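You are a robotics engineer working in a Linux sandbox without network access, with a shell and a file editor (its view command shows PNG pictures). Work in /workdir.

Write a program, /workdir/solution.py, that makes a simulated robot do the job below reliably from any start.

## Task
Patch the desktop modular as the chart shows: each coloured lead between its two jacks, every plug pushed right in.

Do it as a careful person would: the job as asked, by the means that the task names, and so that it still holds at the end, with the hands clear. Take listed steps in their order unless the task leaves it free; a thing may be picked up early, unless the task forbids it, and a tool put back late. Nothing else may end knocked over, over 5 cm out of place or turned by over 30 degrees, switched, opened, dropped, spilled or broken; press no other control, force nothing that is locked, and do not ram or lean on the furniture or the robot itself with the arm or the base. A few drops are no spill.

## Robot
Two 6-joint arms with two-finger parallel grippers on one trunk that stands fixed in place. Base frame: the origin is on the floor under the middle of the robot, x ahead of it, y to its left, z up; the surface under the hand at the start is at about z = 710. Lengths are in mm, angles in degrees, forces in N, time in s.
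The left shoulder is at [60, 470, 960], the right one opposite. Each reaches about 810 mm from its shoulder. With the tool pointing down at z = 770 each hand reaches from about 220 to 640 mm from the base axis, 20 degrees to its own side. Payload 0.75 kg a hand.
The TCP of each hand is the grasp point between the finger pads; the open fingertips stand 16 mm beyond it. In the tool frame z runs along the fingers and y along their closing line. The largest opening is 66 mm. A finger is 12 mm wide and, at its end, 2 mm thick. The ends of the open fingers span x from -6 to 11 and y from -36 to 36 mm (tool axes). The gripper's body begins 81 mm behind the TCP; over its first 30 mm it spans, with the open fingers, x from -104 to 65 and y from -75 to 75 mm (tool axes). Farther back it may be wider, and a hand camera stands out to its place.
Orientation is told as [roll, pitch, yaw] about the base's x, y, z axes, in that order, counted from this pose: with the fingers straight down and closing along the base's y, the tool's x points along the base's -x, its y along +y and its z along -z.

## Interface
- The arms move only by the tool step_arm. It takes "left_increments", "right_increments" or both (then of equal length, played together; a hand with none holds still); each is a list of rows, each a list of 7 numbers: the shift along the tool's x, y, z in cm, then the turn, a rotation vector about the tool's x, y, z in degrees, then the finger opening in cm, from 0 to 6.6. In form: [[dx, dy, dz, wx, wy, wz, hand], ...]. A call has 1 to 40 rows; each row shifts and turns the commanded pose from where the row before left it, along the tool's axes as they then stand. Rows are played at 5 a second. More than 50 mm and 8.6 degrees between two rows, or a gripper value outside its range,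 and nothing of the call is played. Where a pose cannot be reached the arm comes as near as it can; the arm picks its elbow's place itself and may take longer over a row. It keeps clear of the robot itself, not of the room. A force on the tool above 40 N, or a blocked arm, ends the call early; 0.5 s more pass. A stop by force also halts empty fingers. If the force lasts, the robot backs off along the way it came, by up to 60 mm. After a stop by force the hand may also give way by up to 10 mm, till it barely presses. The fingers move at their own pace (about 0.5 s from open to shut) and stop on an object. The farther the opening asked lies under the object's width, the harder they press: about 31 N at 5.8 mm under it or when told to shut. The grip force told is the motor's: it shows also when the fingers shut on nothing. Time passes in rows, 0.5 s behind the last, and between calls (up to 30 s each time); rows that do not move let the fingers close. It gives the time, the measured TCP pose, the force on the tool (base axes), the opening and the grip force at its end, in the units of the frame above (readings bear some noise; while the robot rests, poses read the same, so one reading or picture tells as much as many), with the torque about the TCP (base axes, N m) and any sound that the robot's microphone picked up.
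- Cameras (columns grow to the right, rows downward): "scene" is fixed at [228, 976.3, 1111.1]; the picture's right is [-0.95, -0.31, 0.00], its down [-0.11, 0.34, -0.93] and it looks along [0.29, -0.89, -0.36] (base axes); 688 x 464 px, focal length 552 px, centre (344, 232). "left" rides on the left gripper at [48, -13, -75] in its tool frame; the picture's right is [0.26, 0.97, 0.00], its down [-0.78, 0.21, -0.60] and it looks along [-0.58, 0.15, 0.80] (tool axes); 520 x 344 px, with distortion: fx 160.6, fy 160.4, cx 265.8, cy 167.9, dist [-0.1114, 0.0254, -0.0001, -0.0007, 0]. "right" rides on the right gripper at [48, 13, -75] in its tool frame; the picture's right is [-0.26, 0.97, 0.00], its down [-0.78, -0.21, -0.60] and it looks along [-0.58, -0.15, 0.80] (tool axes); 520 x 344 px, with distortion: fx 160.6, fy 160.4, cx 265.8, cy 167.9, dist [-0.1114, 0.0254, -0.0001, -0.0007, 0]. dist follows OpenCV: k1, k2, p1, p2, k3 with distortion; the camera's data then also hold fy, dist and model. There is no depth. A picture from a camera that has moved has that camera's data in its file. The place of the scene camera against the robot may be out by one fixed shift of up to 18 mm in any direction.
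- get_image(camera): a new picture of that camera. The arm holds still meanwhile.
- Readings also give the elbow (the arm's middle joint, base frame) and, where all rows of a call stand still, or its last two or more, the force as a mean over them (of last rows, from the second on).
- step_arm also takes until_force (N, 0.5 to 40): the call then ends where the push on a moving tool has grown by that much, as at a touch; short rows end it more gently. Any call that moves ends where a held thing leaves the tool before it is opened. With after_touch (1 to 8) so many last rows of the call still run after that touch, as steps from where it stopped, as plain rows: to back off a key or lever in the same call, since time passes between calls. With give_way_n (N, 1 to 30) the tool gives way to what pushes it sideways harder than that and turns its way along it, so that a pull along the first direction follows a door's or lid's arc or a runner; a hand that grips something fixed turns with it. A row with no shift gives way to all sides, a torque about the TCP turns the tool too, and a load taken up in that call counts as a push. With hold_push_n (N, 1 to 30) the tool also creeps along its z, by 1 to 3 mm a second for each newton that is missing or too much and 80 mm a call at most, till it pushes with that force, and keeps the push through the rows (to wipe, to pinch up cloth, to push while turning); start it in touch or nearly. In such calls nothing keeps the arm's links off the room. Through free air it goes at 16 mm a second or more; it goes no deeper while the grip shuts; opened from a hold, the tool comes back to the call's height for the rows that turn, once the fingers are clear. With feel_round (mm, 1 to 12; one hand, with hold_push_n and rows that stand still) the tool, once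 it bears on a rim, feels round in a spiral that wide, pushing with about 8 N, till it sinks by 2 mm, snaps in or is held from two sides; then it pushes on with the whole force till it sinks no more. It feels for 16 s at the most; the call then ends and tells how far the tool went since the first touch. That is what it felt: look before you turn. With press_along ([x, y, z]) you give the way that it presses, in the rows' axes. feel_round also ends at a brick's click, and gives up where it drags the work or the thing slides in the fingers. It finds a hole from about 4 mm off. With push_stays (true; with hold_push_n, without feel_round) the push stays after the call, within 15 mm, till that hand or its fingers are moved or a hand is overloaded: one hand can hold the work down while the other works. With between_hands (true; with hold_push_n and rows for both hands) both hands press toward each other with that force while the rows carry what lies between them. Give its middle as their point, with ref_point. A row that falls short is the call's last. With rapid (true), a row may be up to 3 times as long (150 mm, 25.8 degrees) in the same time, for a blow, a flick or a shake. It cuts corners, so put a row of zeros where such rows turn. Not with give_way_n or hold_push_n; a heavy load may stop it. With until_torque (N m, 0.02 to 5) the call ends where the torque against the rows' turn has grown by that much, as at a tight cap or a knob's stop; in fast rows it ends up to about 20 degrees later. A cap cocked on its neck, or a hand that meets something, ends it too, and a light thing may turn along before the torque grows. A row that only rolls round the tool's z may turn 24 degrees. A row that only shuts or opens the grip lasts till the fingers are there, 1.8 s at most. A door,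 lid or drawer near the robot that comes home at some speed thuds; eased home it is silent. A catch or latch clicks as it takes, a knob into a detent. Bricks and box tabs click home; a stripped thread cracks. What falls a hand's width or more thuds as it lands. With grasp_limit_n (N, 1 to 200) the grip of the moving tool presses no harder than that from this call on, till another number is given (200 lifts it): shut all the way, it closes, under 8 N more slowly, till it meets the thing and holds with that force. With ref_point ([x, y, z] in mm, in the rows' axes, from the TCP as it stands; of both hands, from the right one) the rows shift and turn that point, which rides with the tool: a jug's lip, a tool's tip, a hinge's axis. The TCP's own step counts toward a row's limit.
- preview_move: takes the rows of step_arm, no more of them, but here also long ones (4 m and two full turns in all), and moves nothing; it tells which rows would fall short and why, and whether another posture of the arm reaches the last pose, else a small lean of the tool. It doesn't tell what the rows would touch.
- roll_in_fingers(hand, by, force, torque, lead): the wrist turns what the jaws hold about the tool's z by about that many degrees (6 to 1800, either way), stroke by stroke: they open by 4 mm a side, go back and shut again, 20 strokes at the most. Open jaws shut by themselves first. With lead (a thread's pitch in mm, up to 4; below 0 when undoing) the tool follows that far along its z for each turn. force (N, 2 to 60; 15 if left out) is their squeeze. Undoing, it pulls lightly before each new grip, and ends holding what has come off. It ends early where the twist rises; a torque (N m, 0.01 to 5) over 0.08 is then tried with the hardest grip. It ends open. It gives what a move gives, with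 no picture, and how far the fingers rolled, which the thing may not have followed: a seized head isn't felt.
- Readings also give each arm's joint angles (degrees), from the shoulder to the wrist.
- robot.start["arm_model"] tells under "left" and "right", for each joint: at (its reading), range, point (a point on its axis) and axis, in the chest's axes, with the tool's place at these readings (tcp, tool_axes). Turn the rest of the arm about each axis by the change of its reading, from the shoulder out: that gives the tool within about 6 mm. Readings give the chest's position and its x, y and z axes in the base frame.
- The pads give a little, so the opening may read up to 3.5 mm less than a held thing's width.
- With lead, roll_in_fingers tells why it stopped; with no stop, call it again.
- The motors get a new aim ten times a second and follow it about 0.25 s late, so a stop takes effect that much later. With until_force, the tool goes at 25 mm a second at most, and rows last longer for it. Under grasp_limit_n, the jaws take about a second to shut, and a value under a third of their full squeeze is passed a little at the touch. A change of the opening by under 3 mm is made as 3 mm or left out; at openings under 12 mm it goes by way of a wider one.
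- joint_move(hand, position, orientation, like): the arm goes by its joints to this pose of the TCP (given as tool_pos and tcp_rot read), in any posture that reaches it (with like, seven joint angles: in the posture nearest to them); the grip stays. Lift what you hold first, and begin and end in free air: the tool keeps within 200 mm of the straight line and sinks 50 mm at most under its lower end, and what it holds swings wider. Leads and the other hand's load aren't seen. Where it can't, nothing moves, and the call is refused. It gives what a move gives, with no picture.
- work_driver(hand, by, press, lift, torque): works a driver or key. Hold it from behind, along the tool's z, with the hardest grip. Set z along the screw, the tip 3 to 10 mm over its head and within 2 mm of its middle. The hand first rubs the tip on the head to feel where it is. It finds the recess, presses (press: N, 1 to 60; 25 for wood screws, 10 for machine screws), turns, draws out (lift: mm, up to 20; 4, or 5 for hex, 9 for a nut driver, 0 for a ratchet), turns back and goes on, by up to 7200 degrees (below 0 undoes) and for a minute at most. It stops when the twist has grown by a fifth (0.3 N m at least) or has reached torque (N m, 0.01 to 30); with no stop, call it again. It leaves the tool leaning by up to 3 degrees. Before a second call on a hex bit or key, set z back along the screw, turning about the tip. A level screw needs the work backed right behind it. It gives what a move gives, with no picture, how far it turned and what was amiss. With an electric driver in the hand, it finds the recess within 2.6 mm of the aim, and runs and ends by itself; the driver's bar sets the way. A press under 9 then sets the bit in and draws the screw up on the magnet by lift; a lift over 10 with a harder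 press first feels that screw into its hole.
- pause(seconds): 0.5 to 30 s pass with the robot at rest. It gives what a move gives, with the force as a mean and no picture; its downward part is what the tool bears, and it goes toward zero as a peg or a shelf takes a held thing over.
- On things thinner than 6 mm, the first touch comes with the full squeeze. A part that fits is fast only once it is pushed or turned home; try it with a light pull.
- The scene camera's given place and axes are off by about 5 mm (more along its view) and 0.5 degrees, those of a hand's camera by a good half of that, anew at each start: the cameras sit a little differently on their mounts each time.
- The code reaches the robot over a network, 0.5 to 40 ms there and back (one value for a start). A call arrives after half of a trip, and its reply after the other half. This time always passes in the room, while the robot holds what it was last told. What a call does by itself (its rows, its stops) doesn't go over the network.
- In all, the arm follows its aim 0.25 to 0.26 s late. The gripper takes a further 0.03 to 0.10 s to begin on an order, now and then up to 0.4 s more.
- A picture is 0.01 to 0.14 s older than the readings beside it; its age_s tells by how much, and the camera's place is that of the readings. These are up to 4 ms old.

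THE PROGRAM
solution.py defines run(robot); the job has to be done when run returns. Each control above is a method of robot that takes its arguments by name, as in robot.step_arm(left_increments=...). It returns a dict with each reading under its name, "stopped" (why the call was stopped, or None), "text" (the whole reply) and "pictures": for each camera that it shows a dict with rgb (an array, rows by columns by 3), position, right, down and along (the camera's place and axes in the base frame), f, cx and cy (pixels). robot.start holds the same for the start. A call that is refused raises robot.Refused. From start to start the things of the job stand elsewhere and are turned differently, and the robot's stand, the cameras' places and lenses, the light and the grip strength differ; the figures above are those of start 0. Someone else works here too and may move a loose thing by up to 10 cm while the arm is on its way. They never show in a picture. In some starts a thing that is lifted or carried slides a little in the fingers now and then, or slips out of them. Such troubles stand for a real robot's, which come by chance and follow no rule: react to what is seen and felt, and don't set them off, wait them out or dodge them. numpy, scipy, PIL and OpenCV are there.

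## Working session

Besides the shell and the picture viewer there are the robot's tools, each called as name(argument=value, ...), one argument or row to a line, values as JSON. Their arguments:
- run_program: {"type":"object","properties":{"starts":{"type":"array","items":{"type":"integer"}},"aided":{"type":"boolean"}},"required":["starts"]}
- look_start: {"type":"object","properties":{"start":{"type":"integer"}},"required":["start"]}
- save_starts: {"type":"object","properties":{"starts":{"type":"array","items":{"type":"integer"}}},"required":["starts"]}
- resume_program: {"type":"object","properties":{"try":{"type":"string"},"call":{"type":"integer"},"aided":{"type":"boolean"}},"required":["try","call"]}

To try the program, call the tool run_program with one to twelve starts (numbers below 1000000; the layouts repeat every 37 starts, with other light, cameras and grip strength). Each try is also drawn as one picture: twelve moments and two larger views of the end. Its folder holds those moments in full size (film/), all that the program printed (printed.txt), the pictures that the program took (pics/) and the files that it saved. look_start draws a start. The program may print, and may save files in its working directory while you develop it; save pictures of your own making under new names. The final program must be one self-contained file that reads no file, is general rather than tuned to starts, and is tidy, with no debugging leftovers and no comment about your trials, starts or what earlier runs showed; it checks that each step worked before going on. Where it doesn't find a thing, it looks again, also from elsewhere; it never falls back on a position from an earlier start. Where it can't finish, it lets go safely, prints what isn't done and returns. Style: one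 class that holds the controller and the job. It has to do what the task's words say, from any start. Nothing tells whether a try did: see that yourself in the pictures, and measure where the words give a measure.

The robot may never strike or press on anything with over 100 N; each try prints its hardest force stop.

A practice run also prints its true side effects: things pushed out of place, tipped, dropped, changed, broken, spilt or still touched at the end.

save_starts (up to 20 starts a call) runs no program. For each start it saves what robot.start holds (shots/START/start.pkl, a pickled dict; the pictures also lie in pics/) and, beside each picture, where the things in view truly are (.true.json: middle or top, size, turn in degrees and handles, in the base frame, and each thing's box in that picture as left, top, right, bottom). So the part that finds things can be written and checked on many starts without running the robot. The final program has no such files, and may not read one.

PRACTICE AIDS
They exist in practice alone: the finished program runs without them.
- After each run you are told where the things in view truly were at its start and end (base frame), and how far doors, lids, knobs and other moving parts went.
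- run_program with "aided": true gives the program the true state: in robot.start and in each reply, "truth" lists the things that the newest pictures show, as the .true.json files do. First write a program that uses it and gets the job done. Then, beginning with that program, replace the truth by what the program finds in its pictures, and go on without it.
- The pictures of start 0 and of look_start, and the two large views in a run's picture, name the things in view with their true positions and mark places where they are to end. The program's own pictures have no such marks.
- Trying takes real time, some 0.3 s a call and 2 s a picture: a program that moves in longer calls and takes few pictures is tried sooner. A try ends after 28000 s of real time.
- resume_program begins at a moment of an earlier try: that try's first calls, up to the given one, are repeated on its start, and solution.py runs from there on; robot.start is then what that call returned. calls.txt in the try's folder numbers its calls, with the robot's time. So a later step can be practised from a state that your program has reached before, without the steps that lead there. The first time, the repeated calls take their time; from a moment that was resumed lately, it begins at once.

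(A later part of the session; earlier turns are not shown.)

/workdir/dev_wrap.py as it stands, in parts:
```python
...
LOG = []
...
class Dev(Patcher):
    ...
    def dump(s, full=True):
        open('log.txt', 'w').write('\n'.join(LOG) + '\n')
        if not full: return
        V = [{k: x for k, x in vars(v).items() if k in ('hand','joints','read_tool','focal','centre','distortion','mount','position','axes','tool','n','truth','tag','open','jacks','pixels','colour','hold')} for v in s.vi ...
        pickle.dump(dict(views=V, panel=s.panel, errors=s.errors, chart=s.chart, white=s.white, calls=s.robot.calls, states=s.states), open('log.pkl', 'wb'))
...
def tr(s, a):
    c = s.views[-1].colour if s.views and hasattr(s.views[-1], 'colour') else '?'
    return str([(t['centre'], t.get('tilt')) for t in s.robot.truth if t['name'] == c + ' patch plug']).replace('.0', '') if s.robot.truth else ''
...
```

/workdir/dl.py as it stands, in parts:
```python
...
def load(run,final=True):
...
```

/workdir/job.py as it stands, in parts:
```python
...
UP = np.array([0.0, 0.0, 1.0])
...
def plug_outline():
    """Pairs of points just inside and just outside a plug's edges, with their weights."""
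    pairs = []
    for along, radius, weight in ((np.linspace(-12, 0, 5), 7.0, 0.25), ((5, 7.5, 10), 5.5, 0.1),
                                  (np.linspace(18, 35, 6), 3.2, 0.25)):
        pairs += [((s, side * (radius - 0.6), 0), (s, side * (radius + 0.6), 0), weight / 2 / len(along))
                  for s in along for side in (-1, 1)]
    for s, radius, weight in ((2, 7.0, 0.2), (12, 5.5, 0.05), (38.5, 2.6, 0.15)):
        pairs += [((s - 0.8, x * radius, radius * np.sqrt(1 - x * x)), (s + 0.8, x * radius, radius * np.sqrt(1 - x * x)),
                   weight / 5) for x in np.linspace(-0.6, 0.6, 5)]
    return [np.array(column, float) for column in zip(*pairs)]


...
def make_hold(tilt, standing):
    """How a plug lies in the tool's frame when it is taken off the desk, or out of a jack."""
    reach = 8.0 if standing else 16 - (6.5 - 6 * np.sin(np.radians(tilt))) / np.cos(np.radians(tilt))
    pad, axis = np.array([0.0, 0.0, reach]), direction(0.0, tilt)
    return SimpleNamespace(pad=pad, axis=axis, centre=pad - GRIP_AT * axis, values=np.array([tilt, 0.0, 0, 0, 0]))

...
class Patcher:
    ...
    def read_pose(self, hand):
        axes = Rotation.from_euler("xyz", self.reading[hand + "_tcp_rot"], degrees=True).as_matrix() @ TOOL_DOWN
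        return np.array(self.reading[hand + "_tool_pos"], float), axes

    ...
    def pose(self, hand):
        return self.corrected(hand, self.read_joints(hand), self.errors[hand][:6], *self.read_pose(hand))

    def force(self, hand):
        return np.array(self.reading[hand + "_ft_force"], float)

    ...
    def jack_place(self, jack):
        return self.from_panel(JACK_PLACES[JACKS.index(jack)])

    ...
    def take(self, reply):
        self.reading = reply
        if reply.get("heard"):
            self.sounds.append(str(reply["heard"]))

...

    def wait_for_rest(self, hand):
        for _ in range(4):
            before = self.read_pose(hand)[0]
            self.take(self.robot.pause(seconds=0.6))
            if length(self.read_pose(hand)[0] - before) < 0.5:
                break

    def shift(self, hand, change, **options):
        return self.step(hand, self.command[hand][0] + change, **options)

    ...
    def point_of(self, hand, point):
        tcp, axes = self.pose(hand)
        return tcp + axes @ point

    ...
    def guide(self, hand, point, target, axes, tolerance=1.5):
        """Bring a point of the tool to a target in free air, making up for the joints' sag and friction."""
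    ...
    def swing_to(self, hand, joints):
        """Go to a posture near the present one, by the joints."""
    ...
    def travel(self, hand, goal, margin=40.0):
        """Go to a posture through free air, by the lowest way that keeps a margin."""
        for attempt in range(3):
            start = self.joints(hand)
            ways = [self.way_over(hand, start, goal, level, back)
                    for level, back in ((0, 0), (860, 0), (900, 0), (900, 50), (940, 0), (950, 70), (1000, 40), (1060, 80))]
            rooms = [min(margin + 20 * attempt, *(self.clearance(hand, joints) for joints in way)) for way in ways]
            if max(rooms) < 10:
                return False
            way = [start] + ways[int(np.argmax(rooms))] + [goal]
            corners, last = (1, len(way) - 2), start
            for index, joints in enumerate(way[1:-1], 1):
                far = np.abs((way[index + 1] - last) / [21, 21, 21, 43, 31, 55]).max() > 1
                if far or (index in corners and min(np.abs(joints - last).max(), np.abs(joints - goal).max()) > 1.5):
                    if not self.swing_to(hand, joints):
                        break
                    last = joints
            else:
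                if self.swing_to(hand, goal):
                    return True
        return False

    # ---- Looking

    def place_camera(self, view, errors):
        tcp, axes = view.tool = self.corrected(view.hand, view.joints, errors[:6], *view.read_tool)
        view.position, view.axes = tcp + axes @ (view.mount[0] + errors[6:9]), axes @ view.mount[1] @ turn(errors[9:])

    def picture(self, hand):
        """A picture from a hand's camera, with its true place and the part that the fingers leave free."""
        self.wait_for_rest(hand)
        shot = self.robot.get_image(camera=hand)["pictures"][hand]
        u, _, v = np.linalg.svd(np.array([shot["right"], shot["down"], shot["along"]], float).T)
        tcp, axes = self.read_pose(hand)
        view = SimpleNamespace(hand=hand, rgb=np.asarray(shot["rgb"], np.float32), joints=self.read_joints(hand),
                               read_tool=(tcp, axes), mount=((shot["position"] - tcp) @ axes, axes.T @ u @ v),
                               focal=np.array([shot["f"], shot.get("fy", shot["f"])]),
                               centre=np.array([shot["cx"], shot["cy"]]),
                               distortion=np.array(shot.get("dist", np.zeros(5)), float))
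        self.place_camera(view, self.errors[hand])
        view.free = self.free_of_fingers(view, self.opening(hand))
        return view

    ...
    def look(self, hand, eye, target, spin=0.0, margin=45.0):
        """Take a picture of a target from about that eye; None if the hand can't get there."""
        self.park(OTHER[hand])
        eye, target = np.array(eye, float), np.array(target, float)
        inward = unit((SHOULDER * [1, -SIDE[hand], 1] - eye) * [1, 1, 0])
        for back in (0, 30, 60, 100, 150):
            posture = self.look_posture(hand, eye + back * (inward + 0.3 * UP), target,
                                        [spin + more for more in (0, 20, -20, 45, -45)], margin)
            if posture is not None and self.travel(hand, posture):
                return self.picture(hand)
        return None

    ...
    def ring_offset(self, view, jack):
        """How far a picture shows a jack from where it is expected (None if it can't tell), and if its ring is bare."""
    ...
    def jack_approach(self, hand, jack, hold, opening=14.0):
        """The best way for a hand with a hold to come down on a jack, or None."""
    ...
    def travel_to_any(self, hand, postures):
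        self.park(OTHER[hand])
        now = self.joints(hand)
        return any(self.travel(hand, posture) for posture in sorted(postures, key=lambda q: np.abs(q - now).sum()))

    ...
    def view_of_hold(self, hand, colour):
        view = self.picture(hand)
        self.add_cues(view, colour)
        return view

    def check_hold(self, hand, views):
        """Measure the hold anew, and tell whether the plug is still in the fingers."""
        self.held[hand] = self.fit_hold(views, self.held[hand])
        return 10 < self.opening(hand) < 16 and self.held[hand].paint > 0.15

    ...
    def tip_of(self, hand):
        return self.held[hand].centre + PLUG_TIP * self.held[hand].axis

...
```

```bash
cd /workdir && python3 - <<'E'
s=open('src/20_vision.py').read()
s=s.replace("((5, 7.5, 10), 5.5, 0.1)","((4.5, 7, 9.5), 5.3, 0.1)").replace("(np.linspace(18, 35, 6), 3.2, 0.25)","(np.linspace(18, 35, 6), 3.0, 0.25)")
s=s.replace("((2, 7.0, 0.2), (12, 5.5, 0.05), (38.5, 2.6, 0.15))","((1.5, 7.0, 0.2), (11.5, 5.3, 0.05), (39.5, 2.6, 0.15))")
open('src/20_vision.py','w').write(s)
s=open('src/30_class.py').read()
a=s.index("            way = [start] + ways["); b=s.index("    # ---- Looking")
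s=s[:a]+'''            if self.follow(hand, ways[int(np.argmax(rooms))], goal):
                return True
        return False

    def follow(self, hand, way, goal):
        """Pass through enough of a way's postures to stay near it. The arm can't stop with its wrist straight."""
        last = self.joints(hand)
        stops = [joints for joints in way if abs(joints[4]) > 8]
        for joints, after in zip(stops, stops[1:] + [goal]):
            far = np.abs((after - last) / [21, 21, 21, 43, 31, 55]).max() > 1
            corner = joints is way[0] or joints is way[-1]
            if far or (corner and min(np.abs(joints - last).max(), np.abs(joints - goal).max()) > 1.5):
                if not self.swing_to(hand, joints):
                    return False
                last = joints
        return self.swing_to(hand, goal)

'''+s[b:]
a=s.index("    def wait_for_rest"); b=s.index("    def shift(")
s=s[:a]+s[b:]
s=s.replace("        self.wait_for_rest(hand)\n","")
s=s.replace('''            if posture is not None and self.travel(hand, posture):
                return''','''            if posture is not None and self.travel(hand, posture):
                self.take(self.robot.pause(seconds=0.8))
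                return''')
open('src/30_class.py','w').write(s)
E
cat > mkres.py <<'E'
import sys,pickle,base64,glob
from types import SimpleNamespace
L=pickle.load(open(f'runs/{sys.argv[1]}/log.pkl','rb')); n=max(k for k in L['states'] if k<=int(sys.argv[2])); print('state of call',n)
open('dev_state.py','w').write(f'''import base64
def resumed(robot):
    b = Dev(robot); vars(b).update(pickle.loads(base64.b64decode({base64.b64encode(pickle.dumps(L["states"][n]))!r}))); b.ring_views = []
    return b
''')
E
cat > mk.sh <<'E'
#!/bin/bash
cd /workdir; cat src/*.py > job.py
if [ -n "$1" ]; then cat job.py dev_wrap.py "$@" > solution.py; else cp job.py solution.py; fi
python3 -c "import solution"
E
cat > dev_x.py <<'E'
def run(robot):
    b = resumed(robot); h = 'left'; b.grip[h] = 0.; b.parked = {'right'}; b.command[h] = b.read_pose(h)
    try:
        b.held[h] = make_hold(33, False); b.check_hold(h, [b.view_of_hold(h, 'yellow')])
        for jack, off in (((1, 0), (0, 0)), ((1, 0), (3, 0)), ((1, 0), (-3, 0)), ((1, 0), (0, 4)), ((1, 0), (0, -4)), ((0, 1), (0, 0)), ((0, 1), (4, 3)), ((0, 1), (-4, -3)), ((0, 1), (7, 0))):
            if off == (0, 0):
                ap = b.jack_approach(h, jack, b.held[h]); b.travel_to_any(h, ap.postures); axes = ap.axes; tip = b.tip_of(h)
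                b.guide(h, tip, b.jack_place(jack) + 24*UP, axes, 3); v = b.view_of_hold(h, 'yellow'); o = b.ring_offset(v, jack)[0]; LOG.append(tr(b, 0))
                aim = b.jack_place(jack) + (0 if o is None else o)
            n0 = b.robot.n; b.guide(h, tip, aim + [*off, 9], axes); m0 = b.point_of(h, tip) - aim
            b.shift(h, -5*UP, stride=2.5); m1 = b.point_of(h, tip) - aim; t0 = b.reading['time_s']
            b.take(b.robot.step_arm(left_increments=[[0]*7]*3, hold_push_n=8, feel_round=7, press_along=(-UP @ b.pose(h)[1]).tolist()))
            LOG.append(f'{jack} {off} calls {b.robot.n-n0} {m0} {m1} end {b.point_of(h, tip) - aim} F {b.force(h)} t {b.reading["time_s"]-t0:.1f} | ' + ' / '.join(l for l in b.reading['text'].split('\n') if not l.startswith(('left_', 'right_', 'chest', 'time', 'stops')))[:330])
            v = b.view_of_hold(h, 'yellow'); LOG.append(tr(b, 0))
            b.command[h] = b.read_pose(h); b.shift(h, (aim[2] + 16 - b.point_of(h, tip)[2])*UP, stride=8)
    except Exception: LOG.append(traceback.format_exc()); print(traceback.format_exc()[-300:])
    b.dump()
E
python3 mkres.py 016_start0 214 && ./mk.sh dev_state.py dev_x.py; sed -n '210,216p' runs/016_start0/calls.txt
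```

```text
state of call 178
210 219.4 s step_arm
211 220.5 s pause
212 221.6 s pause
213 222.7 s pause
214 222.7 s get_image
215 223.9 s joint_move
216 225.1 s joint_move
```

resume_program(
  try="016_start0",
  call=214,
  aided=true,
)

```text
start 0: the program ran to its end; ended at 474 s after 86 calls; force stops 0; side effects: none; picture: runs/017_start0/film.png
truly, at the start (base frame, mm): blue patch lead middle [465.0, 554.0, 713.0]; blue patch plug middle [608.0, 513.0, 717.0], turned -114.0 degrees; blue patch plug middle [591.0, 476.0, 717.0], turned -114.0 degrees; orange patch lead middle [545.0, 336.0, 713.0]; orange patch plug middle [674.0, 366.0, 717.0], turned -63.0 degrees; orange patch plug middle [692.0, 330.0, 717.0], turned -63.0 degrees; yellow patch lead middle [448.0, 278.0, 713.0]; yellow patch plug middle [580.0, 308.0, 717.0], turned -66.0 degrees; yellow patch plug middle [597.0, 272.0, 717.0], turned -65.0 degrees; purple patch lead middle [427.0, -234.0, 713.0]; purple patch plug middle [567.0, -187.0, 717.0], turned -79.0 degrees; purple patch plug middle [575.0, -226.0, 717.0], turned -79.0 degrees; green patch lead middle [550.0, -201.0, 715.0]; green patch plug middle [690.0, -226.0, 717.0], turned -101.0 degrees; red patch lead middle [461.0, -348.0, 713.0]; red patch plug middle [604.0, -385.0, 717.0], turned -112.0 degrees
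truly, at the end (base frame, mm): blue patch lead middle [465.0, 554.0, 713.0]; blue patch plug middle [608.0, 513.0, 717.0], turned -114.0 degrees; blue patch plug middle [591.0, 476.0, 717.0], turned -114.0 degrees; orange patch lead middle [545.0, 336.0, 713.0]; orange patch plug middle [674.0, 366.0, 717.0], turned -63.0 degrees; orange patch plug middle [692.0, 330.0, 717.0], turned -63.0 degrees; yellow patch lead middle [435.0, 261.0, 734.0]; yellow patch plug middle [569.0, 304.0, 717.0], turned -62.0 degrees; yellow patch plug middle [579.0, 252.0, 729.0], turned -55.0 degrees; purple patch lead middle [427.0, -234.0, 713.0]; purple patch plug middle [567.0, -187.0, 717.0], turned -79.0 degrees; purple patch plug middle [575.0, -226.0, 717.0], turned -79.0 degrees; green patch lead middle [550.0, -201.0, 715.0]; green patch plug middle [690.0, -226.0, 717.0], turned -101.0 degrees; red patch lead middle [461.0, -348.0, 713.0]; red patch plug middle [604.0, -385.0, 717.0], turned -112.0 degrees
```

```bash
cd /workdir && ls runs | tail -20 && cat runs/017_start0/log.txt | head -100
```

```text
010_start10
011_start0
011_start1
011_start2
011_start23
011_start3
011_start34
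011_start4
011_start5
011_start6
011_start7
011_start8
011_start9
012_start4
012_start7
013_start0
014_start0
015_start0
016_start0
017_start0
1  check_hold hold([52.2 13.2  0.5 -0.5  1.5] paint 0.64 edges 0.46) open 0.0 [([569, 304, 717], 91), ([579, 252, 729], 65)] -> False
9  ring_offset 4 -> ([-0.4 -0.3  0. ], True)
[([569, 304, 717], 91), ([579, 252, 729], 65)]
(1, 0) (0, 0) calls 7 [ 0.4 -0.   8.3] [ 1.6 -0.2  6.8] end [  7.   -1.7 -68. ] F [ 5.6 -8.3  5.8] t 21.1 | left joints allow a turn about the tool's z of: [290.0, -50.0] / the left tool went since the first touch: [6.6, -2.8, -3.7]
[([569, 304, 717], 91), ([579, 252, 729], 65)]
(1, 0) (3, 0) calls 7 [ 5.3 -1.1 12.1] [ 5.9 -1.7 11.8] end [  4.6  -1.2 -66.2] F [-1.2  1.6  5.8] t 12.5 | left joints allow a turn about the tool's z of: [290.0, -60.0]
[([569, 304, 717], 91), ([579, 252, 729], 65)]
(1, 0) (-3, 0) calls 7 [-2.4  0.1 11.5] [-0.9 -0.9 12.2] end [ -1.4  -1.9 -64.1] F [ 1.7 -2.2  6. ] t 21.7 | left joints allow a turn about the tool's z of: [290.0, -50.0] / the left tool went since the first touch: [0.4, -0.4, 0.0]
[([569, 304, 717], 91), ([579, 252, 729], 65)]
(1, 0) (0, 4) calls 3 [-0.7  4.2  8.2] [0.8 3.3 9.1] end [  0.5   0.3 -63.9] F [-3.2  3.5  4.4] t 12.5 | left joints allow a turn about the tool's z of: [290.0, -50.0]
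[([569, 304, 717], 91), ([579, 252, 729], 65)]
(1, 0) (0, -4) calls 7 [-0.2 -2.9  7.2] [-0.5 -2.   2.9] end [  5.4  -4.7 -64.5] F [ 0.1 -3.5  6.1] t 21.2 | left joints allow a turn about the tool's z of: [280.0, -60.0] / the left tool went since the first touch: [8.2, -1.9, 0.0]
[([569, 304, 717], 91), ([579, 252, 729], 65)]
55  ring_offset 5 -> ([-0.1 -0.3  0. ], True)
[([569, 304, 717], 91), ([579, 252, 729], 65)]
(0, 1) (0, 0) calls 3 [ 0.6 -0.1  9.4] [0.5 0.4 4. ] end [ -3.    2.2 -64.3] F [-7.   0.3 19.1] t 20.9 | left joints allow a turn about the tool's z of: [310.0, -30.0] / the left tool went since the first touch: [-1.3, 1.8, -0.1]
[([569, 304, 717], 91), ([579, 252, 729], 65)]
(0, 1) (4, 3) calls 7 [3.  2.7 9.4] [ 5.3  0.8 10.6] end [ -3.4   4.6 -64.3] F [-4.2  1.8  8.4] t 21.3 | left joints allow a turn about the tool's z of: [310.0, -30.0] / the left tool went since the first touch: [-5.1, 2.4, 0.0]
[([569, 304, 717], 91), ([579, 252, 729], 65)]
(0, 1) (-4, -3) calls 6 [-3.9 -3.   8.7] [-3.9 -2.   4.7] end [-13.7   1.3 -64.2] F [ 8.4  1.6 12.5] t 21.1 | left joints allow a turn about the tool's z of: [310.0, -30.0] / the left tool went since the first touch: [-8.9, 2.2, -0.1]
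[([569, 304, 717], 91), ([579, 252, 729], 65)]
(0, 1) (7, 0) calls 7 [5.7 3.2 7. ] [6.9 1.9 5.7] end [  6.4  -1.5 -68. ] F [13.4 -6.2  3.3] t 21.2 | left joints allow a turn about the tool's z of: [310.0, -30.0] / the left tool went since the first touch: [1.5, -2.6, -3.7]
[([569, 304, 717], 91), ([579, 252, 729], 65)]
```

```bash
cd /workdir && wc -l src/*.py dev_*.py && cat src/10_head.py src/20_vision.py
```

```text
  268 src/10_head.py
  152 src/20_vision.py
  434 src/30_class.py
  179 src/40_plugs.py
  137 src/50_plan.py
  190 src/60_job.py
    5 dev_all.py
   49 dev_h1.py
   13 dev_many.py
    4 dev_state.py
   21 dev_survey.py
   86 dev_wrap.py
   17 dev_x.py
 1555 total
"""Patch a desktop modular as its chart shows, with two arms and their hand cameras.

Lengths are in mm, angles in degrees, forces in N, all in the robot's base frame.
A pose is a pair (position, matrix whose columns are the axes).
A jack is a pair (column from the left, row from the back).
"""
import collections
import functools
import itertools
import warnings
from types import SimpleNamespace

import cv2
import numpy as np
from scipy import ndimage
from scipy.optimize import least_squares
from scipy.spatial.transform import Rotation

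HANDS = ("left", "right")
SIDE = {"left": 1, "right": -1}
OTHER = {"left": "right", "right": "left"}
UP = np.array([0.0, 0.0, 1.0])

# The arms. The left one is the mirror image of the right one.
SHOULDER = np.array([60.0, -470.0, 960.0])
UPPER_ARM = np.array([59.55, 0.0, 300.0])
FOREARM, HAND_LENGTH = 300.0, 199.7
JOINT_RANGE = np.array([[-175, 175], [-104, 70], [2, 178], [-175, 175], [-105, 126], [-175, 175]], float)
MIRROR = np.diag([1.0, -1.0, 1.0])
FLANGE = np.array([[0.0, 0.0, 1.0], [0.0, 1.0, 0.0], [-1.0, 0.0, 0.0]])
TOOL_DOWN = np.diag([-1.0, 1.0, -1.0])
WIDE_OPEN = 66.0
# Likely size of an arm's errors: six joint offsets, then the shift and the turn of its camera.
ERROR_SIZE = np.array([1.2, 1.0, 1.0, 2.5, 2.0, 2.5, 3, 3, 4, 0.3, 0.3, 0.3])

# The modular, in its own frame: the origin lies on the panel amid the jacks.
JACKS = [(column, row) for column in range(6) for row in range(3)]
JACK_PLACES = np.array([[(1 - row) * 42.0, (2.5 - column) * 62.0, 0.0] for column, row in JACKS])
KNOB_PLACES = np.array([[90.0, (2.5 - column) * 62.0, 0.0] for column in range(6)])
BEFORE_JACKS = KNOB_PLACES * [0, 1, 1] - [84, 0, 0]
CASE_LOW, CASE_HIGH = np.array([-72.0, -202.0, -60.0]), np.array([127.0, 202.0, 3.0])
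CASE_HEIGHT = 34.0
DESK_Z = 710.0
STAND_LOW, STAND_HIGH = np.array([-400.0, -750.0, 0.0]), np.array([200.0, 750.0, 835.0])
DESK_LOW, DESK_HIGH = np.array([270.0, -700.0]), np.array([810.0, 700.0])


def turn(vector):
    """Matrix of a rotation vector."""
    return cv2.Rodrigues(np.radians(np.asarray(vector, float)))[0]


def turn_vector(matrix):
    return Rotation.from_matrix(matrix).as_rotvec(degrees=True)


def about_x(angle):
    return turn([angle, 0, 0])


def about_y(angle):
    return turn([0, angle, 0])


def about_z(angle):
    return turn([0, 0, angle])


def unit(vector):
    vector = np.asarray(vector, float)
    return vector / np.maximum(np.linalg.norm(vector, axis=-1, keepdims=True), 1e-9)


def length(vector):
    return np.linalg.norm(vector, axis=-1)


def heading(vector):
    return np.degrees(np.arctan2(vector[1], vector[0]))


def wrap(angle):
    return (angle + 180) % 360 - 180


def swing(start, end):
    """The smallest rotation that takes one direction to another."""
    axis = np.cross(unit(start), unit(end))
    return turn(unit(axis) * np.degrees(np.arctan2(length(axis), unit(start) @ unit(end))))


def arm_frames(hand, joints):
    """Elbow, wrist, TCP and tool axes at six joint angles."""
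    axes = about_z(joints[0]) @ about_y(joints[1])
    elbow = SHOULDER + axes @ UPPER_ARM
    axes = axes @ about_y(joints[2] - 90)
    wrist = elbow + FOREARM * axes[:, 0]
    axes = axes @ about_x(joints[3]) @ about_y(joints[4]) @ about_x(joints[5]) @ FLANGE
    tcp = wrist + HAND_LENGTH * axes[:, 2]
    if hand == "left":
        return MIRROR @ elbow, MIRROR @ wrist, MIRROR @ tcp, MIRROR @ axes @ MIRROR
    return elbow, wrist, tcp, axes


def forward(hand, joints):
    return arm_frames(hand, joints)[2:]


def inverse(hand, position, axes, spare_reach=6.0, spare_angle=5.0):
    """The postures that reach a pose, with something to spare."""
    if hand == "left":
        position, axes = MIRROR @ position, MIRROR @ axes @ MIRROR
    wrist = position - HAND_LENGTH * axes[:, 2] - SHOULDER
    span, upper = length(wrist), length(UPPER_ARM)
    if not 120 < span < upper + FOREARM - spare_reach:
        return []
    rise = np.degrees(np.arcsin(wrist[2] / span))
    at_shoulder = np.degrees(np.arccos((upper ** 2 + span ** 2 - FOREARM ** 2) / (2 * upper * span)))
    at_wrist = np.degrees(np.arccos((FOREARM ** 2 + span ** 2 - upper ** 2) / (2 * FOREARM * span)))
    waist = heading(wrist)
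    shoulder = 90 - rise - at_shoulder - np.degrees(np.arctan2(UPPER_ARM[0], UPPER_ARM[2]))
    elbow = 90 - rise + at_wrist - shoulder
    rest = (about_z(waist) @ about_y(shoulder + elbow - 90)).T @ axes @ FLANGE.T
    bend = np.degrees(np.arccos(np.clip(rest[0, 0], -1, 1)))
    first = np.degrees(np.arctan2(rest[1, 0], -rest[2, 0]))
    last = np.degrees(np.arctan2(rest[0, 1], rest[0, 2]))
    postures = [np.array([waist, shoulder, elbow, first, bend, last]),
                np.array([waist, shoulder, elbow, wrap(first + 180), -bend, wrap(last + 180)])]
    return [q for q in postures
            if np.all(q > JOINT_RANGE[:, 0] + spare_angle) and np.all(q < JOINT_RANGE[:, 1] - spare_angle)]


def placed(hand, joints, position):
    """The posture with the same wrist angles whose TCP is nearest to a position."""
    joints = np.array(joints, float)
    for _ in range(8):
        tcp = forward(hand, joints)[0]
        if length(position - tcp) < 1:
            break
        slopes = np.column_stack([forward(hand, joints + change)[0] - tcp for change in np.eye(6)[:3]])
        joints[:3] += np.clip(np.linalg.solve(slopes.T @ slopes + 0.1 * np.eye(3), slopes.T @ (position - tcp)), -15, 15)
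        joints[:3] = np.clip(joints[:3], [-170, -95, 22], [170, 65, 170])
    return joints


def finger_section(opening, z):
    """Corners of the cut through one finger at a depth z along the tool."""
    back = np.clip((16 - z) / 64, 0, 1)
    xs = (-6 - 16 * back, 7 + 21 * back)
    ys = (opening / 2, opening / 2 + 2.5 + 22 * back)
    return np.array([[x, y, z] for x in xs for y in ys])


def block(xs, ys, zs):
    return np.array(list(itertools.product(xs, ys, zs)), float)


@functools.lru_cache
def finger_points(opening):
    corners = np.concatenate([finger_section(opening, z) for z in range(16, -70, -7)])
    one = np.concatenate([corners, corners * [0, 1, 1]])
    return np.concatenate([one, one @ MIRROR])


BODY_POINTS = np.concatenate([
    block((-28, 0, 27), np.arange(-50, 51, 10), (-68, -79, -90)),
    block((-17, 0, 17), (-75, -63, 63, 75), (-68, -79, -90)),
    block((-100, -88, -74, -60), (-21, -7, 7, 21), (-96,)),
    block((-104, -82, -60), (-21, -7, 7, 21), (-108, -120, -132)),
    block((45, 55, 65), (-24, -12, 0, 12, 24), (-74, -85, -95)),
    block((-35, 0, 35), (-35, 0, 35), (-115, -140, -170, -200, -225))])


def box_distance(points, low, high):
    """Signed distance of points from a box."""
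    out = np.maximum(low - points, points - high)
    return length(np.maximum(out, 0)) + np.minimum(out.max(-1), 0)


def post_distance(points, feet, radius, height):
    """Signed distance of points from the nearest of some upright posts."""
    offset = points[:, None] - feet
    out = np.stack([length(offset[..., :2]) - radius, offset[..., 2] - height], -1)
    return (length(np.maximum(out, 0)) + np.minimum(out.max(-1), 0)).min(1)


def camera_place(hand):
    return np.array([48.0, -13.0 * SIDE[hand], -74.5])


def project(view, points):
    """Pixels of points; those outside the camera's field land far off the picture."""
    local = (np.asarray(points, float) - view.position) @ view.axes
    depth = np.maximum(local[..., 2], 1e-3)
    x, y = np.clip(local[..., 0] / depth, -4, 4), np.clip(local[..., 1] / depth, -4, 4)
    r2 = x * x + y * y
    k1, k2, p1, p2, k3 = view.distortion
    radial = 1 + r2 * (k1 + r2 * (k2 + r2 * k3))
    u = x * radial + 2 * p1 * x * y + p2 * (r2 + 2 * x * x)
    v = y * radial + 2 * p2 * x * y + p1 * (r2 + 2 * y * y)
    return np.stack([u, v], -1) * view.focal + view.centre


def rays(view, pixels):
    matrix = np.array([[view.focal[0], 0, view.centre[0]], [0, view.focal[1], view.centre[1]], [0, 0, 1]])
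    flat = cv2.undistortPointsIter(np.asarray(pixels, float).reshape(-1, 1, 2), matrix, view.distortion,
                                   None, None, (3, 40, 1e-6)).reshape(-1, 2)
    return unit(np.column_stack([flat, np.ones(len(flat))]) @ view.axes.T)


def pick_up(image, pixels):
    """Values of an image at a list or table of pixels; zero off the picture."""
    table = pixels.astype(np.float32).reshape(-1, pixels.shape[-2], 2)
    values = cv2.remap(image, table, None, cv2.INTER_LINEAR)
    return values.reshape(pixels.shape[:-1] + image.shape[2:])


def level_grid(low, high, z, pitch=1.0):
    x, y = np.meshgrid(np.arange(low[0], high[0], pitch), np.arange(low[1], high[1], pitch), indexing="ij")
    return np.stack([x, y, np.full_like(x, z)], -1)


def shifted(image, down, right):
    return cv2.warpAffine(image, np.float32([[1, 0, -right], [0, 1, -down]]), image.shape[1::-1],
                          borderMode=cv2.BORDER_REPLICATE)


def find_rings(view, low, high, z):
    """Places of the bright jack rings that a picture shows in a level rectangle."""
    grid = level_grid(low, high, z)
    pixels = project(view, grid)
    bright = cv2.GaussianBlur(np.log(pick_up(view.rgb, pixels).mean(-1) + 25), (0, 0), 0.8)
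    contrast = np.sort([shifted(bright, 5.5 * c, 5.5 * s) - shifted(bright, 10.5 * c, 10.5 * s)
                        for c, s in ((np.cos(a), np.sin(a)) for a in np.arange(12) * np.pi / 6)], axis=0)
    mean = contrast.mean(0)
    free = ndimage.minimum_filter(pick_up(view.free, pixels), 21, mode="constant") > 0.99
    peaks = free & (mean == ndimage.maximum_filter(mean, 9)) & (contrast[:4].mean(0) > 0.22)
    places = []
    for i, j in zip(*np.nonzero(peaks)):
        offset = [0.5 * (a - c) / min(a - 2 * b + c, -1e-6) for a, b, c in (mean[i - 1:i + 2, j], mean[i, j - 1:j + 2])]
        places.append(grid[i, j] + [*offset, 0])
    return np.array(places).reshape(-1, 3)


def match_grid(expected, bare, seen, reach):
    """Pair expected points with seen ones, allowing for a shift within reach and a little skew.

    Nothing should be seen at the bare points. Gives the indices into both lists and the shift of the middle.
    """
    points = np.concatenate([expected, bare])
    wanted = np.arange(len(points)) < len(expected)
    basis = np.column_stack([(points - expected.mean(0)) / 100, np.ones(len(points))])
    offsets = seen[None] - points[:, None]
    best, result = 0, ([], [], np.zeros(2))
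    for anchor, index in zip(*np.nonzero(length(offsets[wanted]) <= reach)):
        field = np.tile(offsets[anchor, index], (len(points), 1))
        for radius, limit in ((80, 13), (140, 11), (400, 9), (400, 5)) if reach > 10 else ((400, 3),):
            misses = length(offsets - field[:, None])
            near = wanted & (misses.min(1) < limit) & (length(points - points[anchor]) < radius)
            normal = basis[near].T @ basis[near] + np.diag([0.05, 0.05, 1e-6])
            warp = np.linalg.solve(normal, basis[near].T @ offsets[near, misses.argmin(1)[near]])
            field = basis @ warp
        left = length(offsets - field[:, None]).min(1)
        score = (np.sum(1 - np.minimum(left[near] / 5, 1) ** 2) - np.sum(left[~wanted] < 10)
                 - length(warp[2]) / reach - np.sum(warp[:2] ** 2) / 400)
        if score > best:
            best, result = score, (np.nonzero(near)[0], misses.argmin(1)[near], warp[2])
    return result

# The chart leans back on its stand and draws the panel at full size. In its own frame
# x runs up the sheet from the desk, y to the left and z out of the sheet.
CHART_LEAN = 30.0
CHART_DOTS = np.concatenate([JACK_PLACES, KNOB_PLACES * [0.955, 1, 1]]) * 0.99 + [140, 0, 0]
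CHART_LOW, CHART_HIGH = np.array([0.0, -211.0, -200.0]), np.array([304.0, 211.0, 0.0])

# Colours as (log red - log green, log blue - log green) against white.
COLOURS = {"yellow": (0.12, -0.64), "orange": (0.49, -0.45), "red": (0.66, -0.12),
           "purple": (0.27, 0.46), "blue": (-0.24, 0.36), "green": (-0.36, -0.35)}
WOOD = np.array([0.26, -0.38])

# A plug, along its axis from its middle toward its tip.
PLUG_BACK, BARREL_BACK, BARREL_MIDDLE, PLUG_TIP = -41.0, -29.0, -13.5, 40.0
BARREL_RADIUS = 7.0
GRIP_AT = -19.0
PLUG_POINTS = np.arange(-40, 41, 10.0)
# How deep the tip is in a jack when the plug rests on the contact spring, and when it is home.
RESTING, HOME = 19.0, 30.0
# How far apart two jacks may be for one lead, and how far from a jack a lead's loose end can stay.
LEAD_SPAN, LEAD_DRAG = 275.0, 310.0


def tint(rgb):
    logs = np.log(rgb + 10)
    return np.stack([logs[..., 0] - logs[..., 1], logs[..., 2] - logs[..., 1]], -1)


def colour_map(tints, colour, wood=None):
    """From 0 to 1, how much tints are a lead's colour rather than another's, grey or wood."""
    wanted = np.array(COLOURS[colour])
    rivals = [np.array(value) for name, value in COLOURS.items() if name != colour] + [np.zeros(2)]
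    ramps = [1.2 * ((tints - rival) @ (wanted - rival)) / np.sum((wanted - rival) ** 2) for rival in rivals]
    for rival in () if wood is None else (wood, 1.4 * wood):
        gap = max(length(wanted - rival), 0.15)
        ramps.append(((tints - rival) @ unit(wanted - rival) - 0.015) / (gap * np.clip(2 * gap, 0.55, 0.85)))
    return np.clip(np.min(ramps, axis=0), 0, 1).astype(np.float32)


def plug_template():
    """Sample points on and beside a plug, as (along, across, toward the camera), and their groups."""
    def on(along, radius, across):
        return [(s, x * radius, radius * np.sqrt(1 - x * x)) for s in along for x in across]

    def beside(along, across):
        return [(s, x * side, 0) for s in along for x in across for side in (-1, 1)]

    barrel, shaft = np.linspace(-27.5, 0.5, 8), np.linspace(15, 38, 6)
    groups = {"barrel": on(barrel, 7, (-0.8, -0.4, 0, 0.4, 0.8)), "by barrel": beside(barrel, (8.5, 11)),
              "relief": on((-39, -36, -33, -31), 4, (-0.5, 0, 0.5)), "by relief": beside((-39, -36), (6.5, 9)),
              "cable": on((-44, -48, -52), 2.5, (-0.4, 0.4)), "by cable": beside((-46, -51), (5.5,)),
              "collar": on((4, 7, 10), 5, (-0.6, 0, 0.6)),
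              "shaft": on(shaft, 3.2, (-0.5, 0, 0.5)), "by shaft": beside(shaft, (5.5, 7.5)) + on((43, 46), 2, (-0.5, 0.5))}
    members = np.repeat(np.eye(len(groups)), [len(group) for group in groups.values()], axis=0)
    return list(groups), np.concatenate(list(groups.values())), members / members.sum(0)


PARTS, TEMPLATE, PART_MEANS = plug_template()


def plug_outline():
    """Pairs of points just inside and just outside a plug's edges, with their weights."""
    pairs = []
    for along, radius, weight in ((np.linspace(-12, 0, 5), 7.0, 0.25), ((4.5, 7, 9.5), 5.3, 0.1),
                                  (np.linspace(18, 35, 6), 3.0, 0.25)):
        pairs += [((s, side * (radius - 0.6), 0), (s, side * (radius + 0.6), 0), weight / 2 / len(along))
                  for s in along for side in (-1, 1)]
    for s, radius, weight in ((1.5, 7.0, 0.2), (11.5, 5.3, 0.05), (39.5, 2.6, 0.15)):
        pairs += [((s - 0.8, x * radius, radius * np.sqrt(1 - x * x)), (s + 0.8, x * radius, radius * np.sqrt(1 - x * x)),
                   weight / 5) for x in np.linspace(-0.6, 0.6, 5)]
    return [np.array(column, float) for column in zip(*pairs)]


INSIDE, OUTSIDE, EDGE_WEIGHTS = plug_outline()
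PAINTED = np.array([(s, x, np.sqrt(49 - x * x)) for s in np.linspace(-27, 0.5, 12) for x in (-3.5, 0, 3.5)])
UNPAINTED = np.array([(s, x, 6) for s in (4, 6, 8) for x in (-3, 0, 3)] + [(s, 0, 1) for s in (-38, -40)]
                     + [(s, x, 0) for s in (-9, -4) for x in (-8.5, 8.5)], float)


def on_plugs(view, centres, axes, points):
    """Pixels of points given as (along, across, toward the camera), for many plug poses."""
    across = unit(np.cross(axes, centres - view.position))
    return project(view, centres[:, None] + points @ np.stack([axes, across, np.cross(axes, across)], 1))


def near_plug_evidence(view, centres, axes):
    """For a plug close to the camera: how well its barrel's colour and its edges are seen."""
    paint = [pick_up(view.cues[..., 1], on_plugs(view, centres, axes, points)).mean(1) for points in (PAINTED, UNPAINTED)]
    inside, outside = (pick_up(view.logs, on_plugs(view, centres, axes, points)) for points in (INSIDE, OUTSIDE))
    return paint[0] - paint[1], np.tanh(length(inside - outside) / 0.6) @ EDGE_WEIGHTS


def sample_plug(view, centres, axes):
    """For many plug poses: by part, how much of it is in sight and the mean of each of the picture's cues."""
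    values = pick_up(view.cues, on_plugs(view, centres, axes, TEMPLATE))
    sight = values[..., 0] @ PART_MEANS
    means = [(values[..., k] * values[..., 0]) @ PART_MEANS / (sight + 1e-3) for k in range(1, values.shape[-1])]
    return [dict(zip(PARTS, table.T)) for table in [sight] + means]


def loose_plug_evidence(view, centres, axes):
    """How well a picture shows a painted barrel, a dark relief and a bare shaft, and how much of them it sees."""
    sight, paint, grey, light = sample_plug(view, centres, axes)

    def seen(*parts):
        return np.minimum(2.5 * np.min([sight[part] for part in parts], axis=0), 1)

    barrel = paint["barrel"] - 0.8 * paint["by barrel"] - 0.4 * paint["collar"] - 0.3 * paint["shaft"]
    darker = 0.6 * light["barrel"] + 0.4 * np.minimum(light["by relief"], light["barrel"] + 0.4) - light["relief"]
    relief = np.tanh(darker / 0.6) + 0.6 * paint["cable"] - 0.9 * paint["by cable"] - 0.3 * paint["relief"]
    metal = (0.35 * grey["collar"] + 0.65 * grey["shaft"] - grey["by shaft"]
             + 0.5 * grey["by shaft"] * np.tanh((light["shaft"] - light["by shaft"]) / 0.4))
    return (barrel * seen("barrel", "by barrel"), relief * seen("barrel", "relief", "by relief"),
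            metal * seen("collar", "shaft", "by shaft"), seen("barrel", "by barrel"))


def loose_plug_score(views, centres, axes):
    barrel, relief, metal, seen = np.sum([loose_plug_evidence(view, centres, axes) for view in views], axis=0)
    return (barrel + 0.4 * relief + 0.5 * metal) / np.maximum(seen, 0.5 * len(views) + 0.5)


def climb(score, start, spread, rounds=7, tries=160):
    """Maximise a score of many parameter sets by sampling ever closer around the best."""
    draws = np.random.default_rng(0).standard_normal((rounds, tries, len(start)))
    draws[:, 0] = 0
    best, spread = np.array(start, float), np.array(spread, float)
    for draw in draws:
        values = best + draw * spread
        scores = score(values)
        leaders = values[np.argsort(-scores)[:tries // 10]]
        best, spread = leaders[:4].mean(0), 0.35 * spread + 0.65 * leaders.std(0)
    return best, float(score(best[None])[0])


def direction(yaw, pitch):
    yaw, pitch = np.radians(yaw), np.radians(pitch)
    return np.stack([np.cos(yaw) * np.cos(pitch), np.sin(yaw) * np.cos(pitch), np.sin(pitch) + 0 * yaw], -1)



def hold_axes(axis, outward, tilt):
    """Tool axes for holding a plug from the outward side, with the hand leaning toward its cable by a tilt."""
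    sin, cos = np.sin(np.radians(tilt)), np.cos(np.radians(tilt))
    x, z = cos * axis + sin * outward, sin * axis - cos * outward
    return np.column_stack([x, np.cross(z, x), z])


def make_hold(tilt, standing):
    """How a plug lies in the tool's frame when it is taken off the desk, or out of a jack."""
    reach = 8.0 if standing else 16 - (6.5 - 6 * np.sin(np.radians(tilt))) / np.cos(np.radians(tilt))
    pad, axis = np.array([0.0, 0.0, reach]), direction(0.0, tilt)
    return SimpleNamespace(pad=pad, axis=axis, centre=pad - GRIP_AT * axis, values=np.array([tilt, 0.0, 0, 0, 0]))
```

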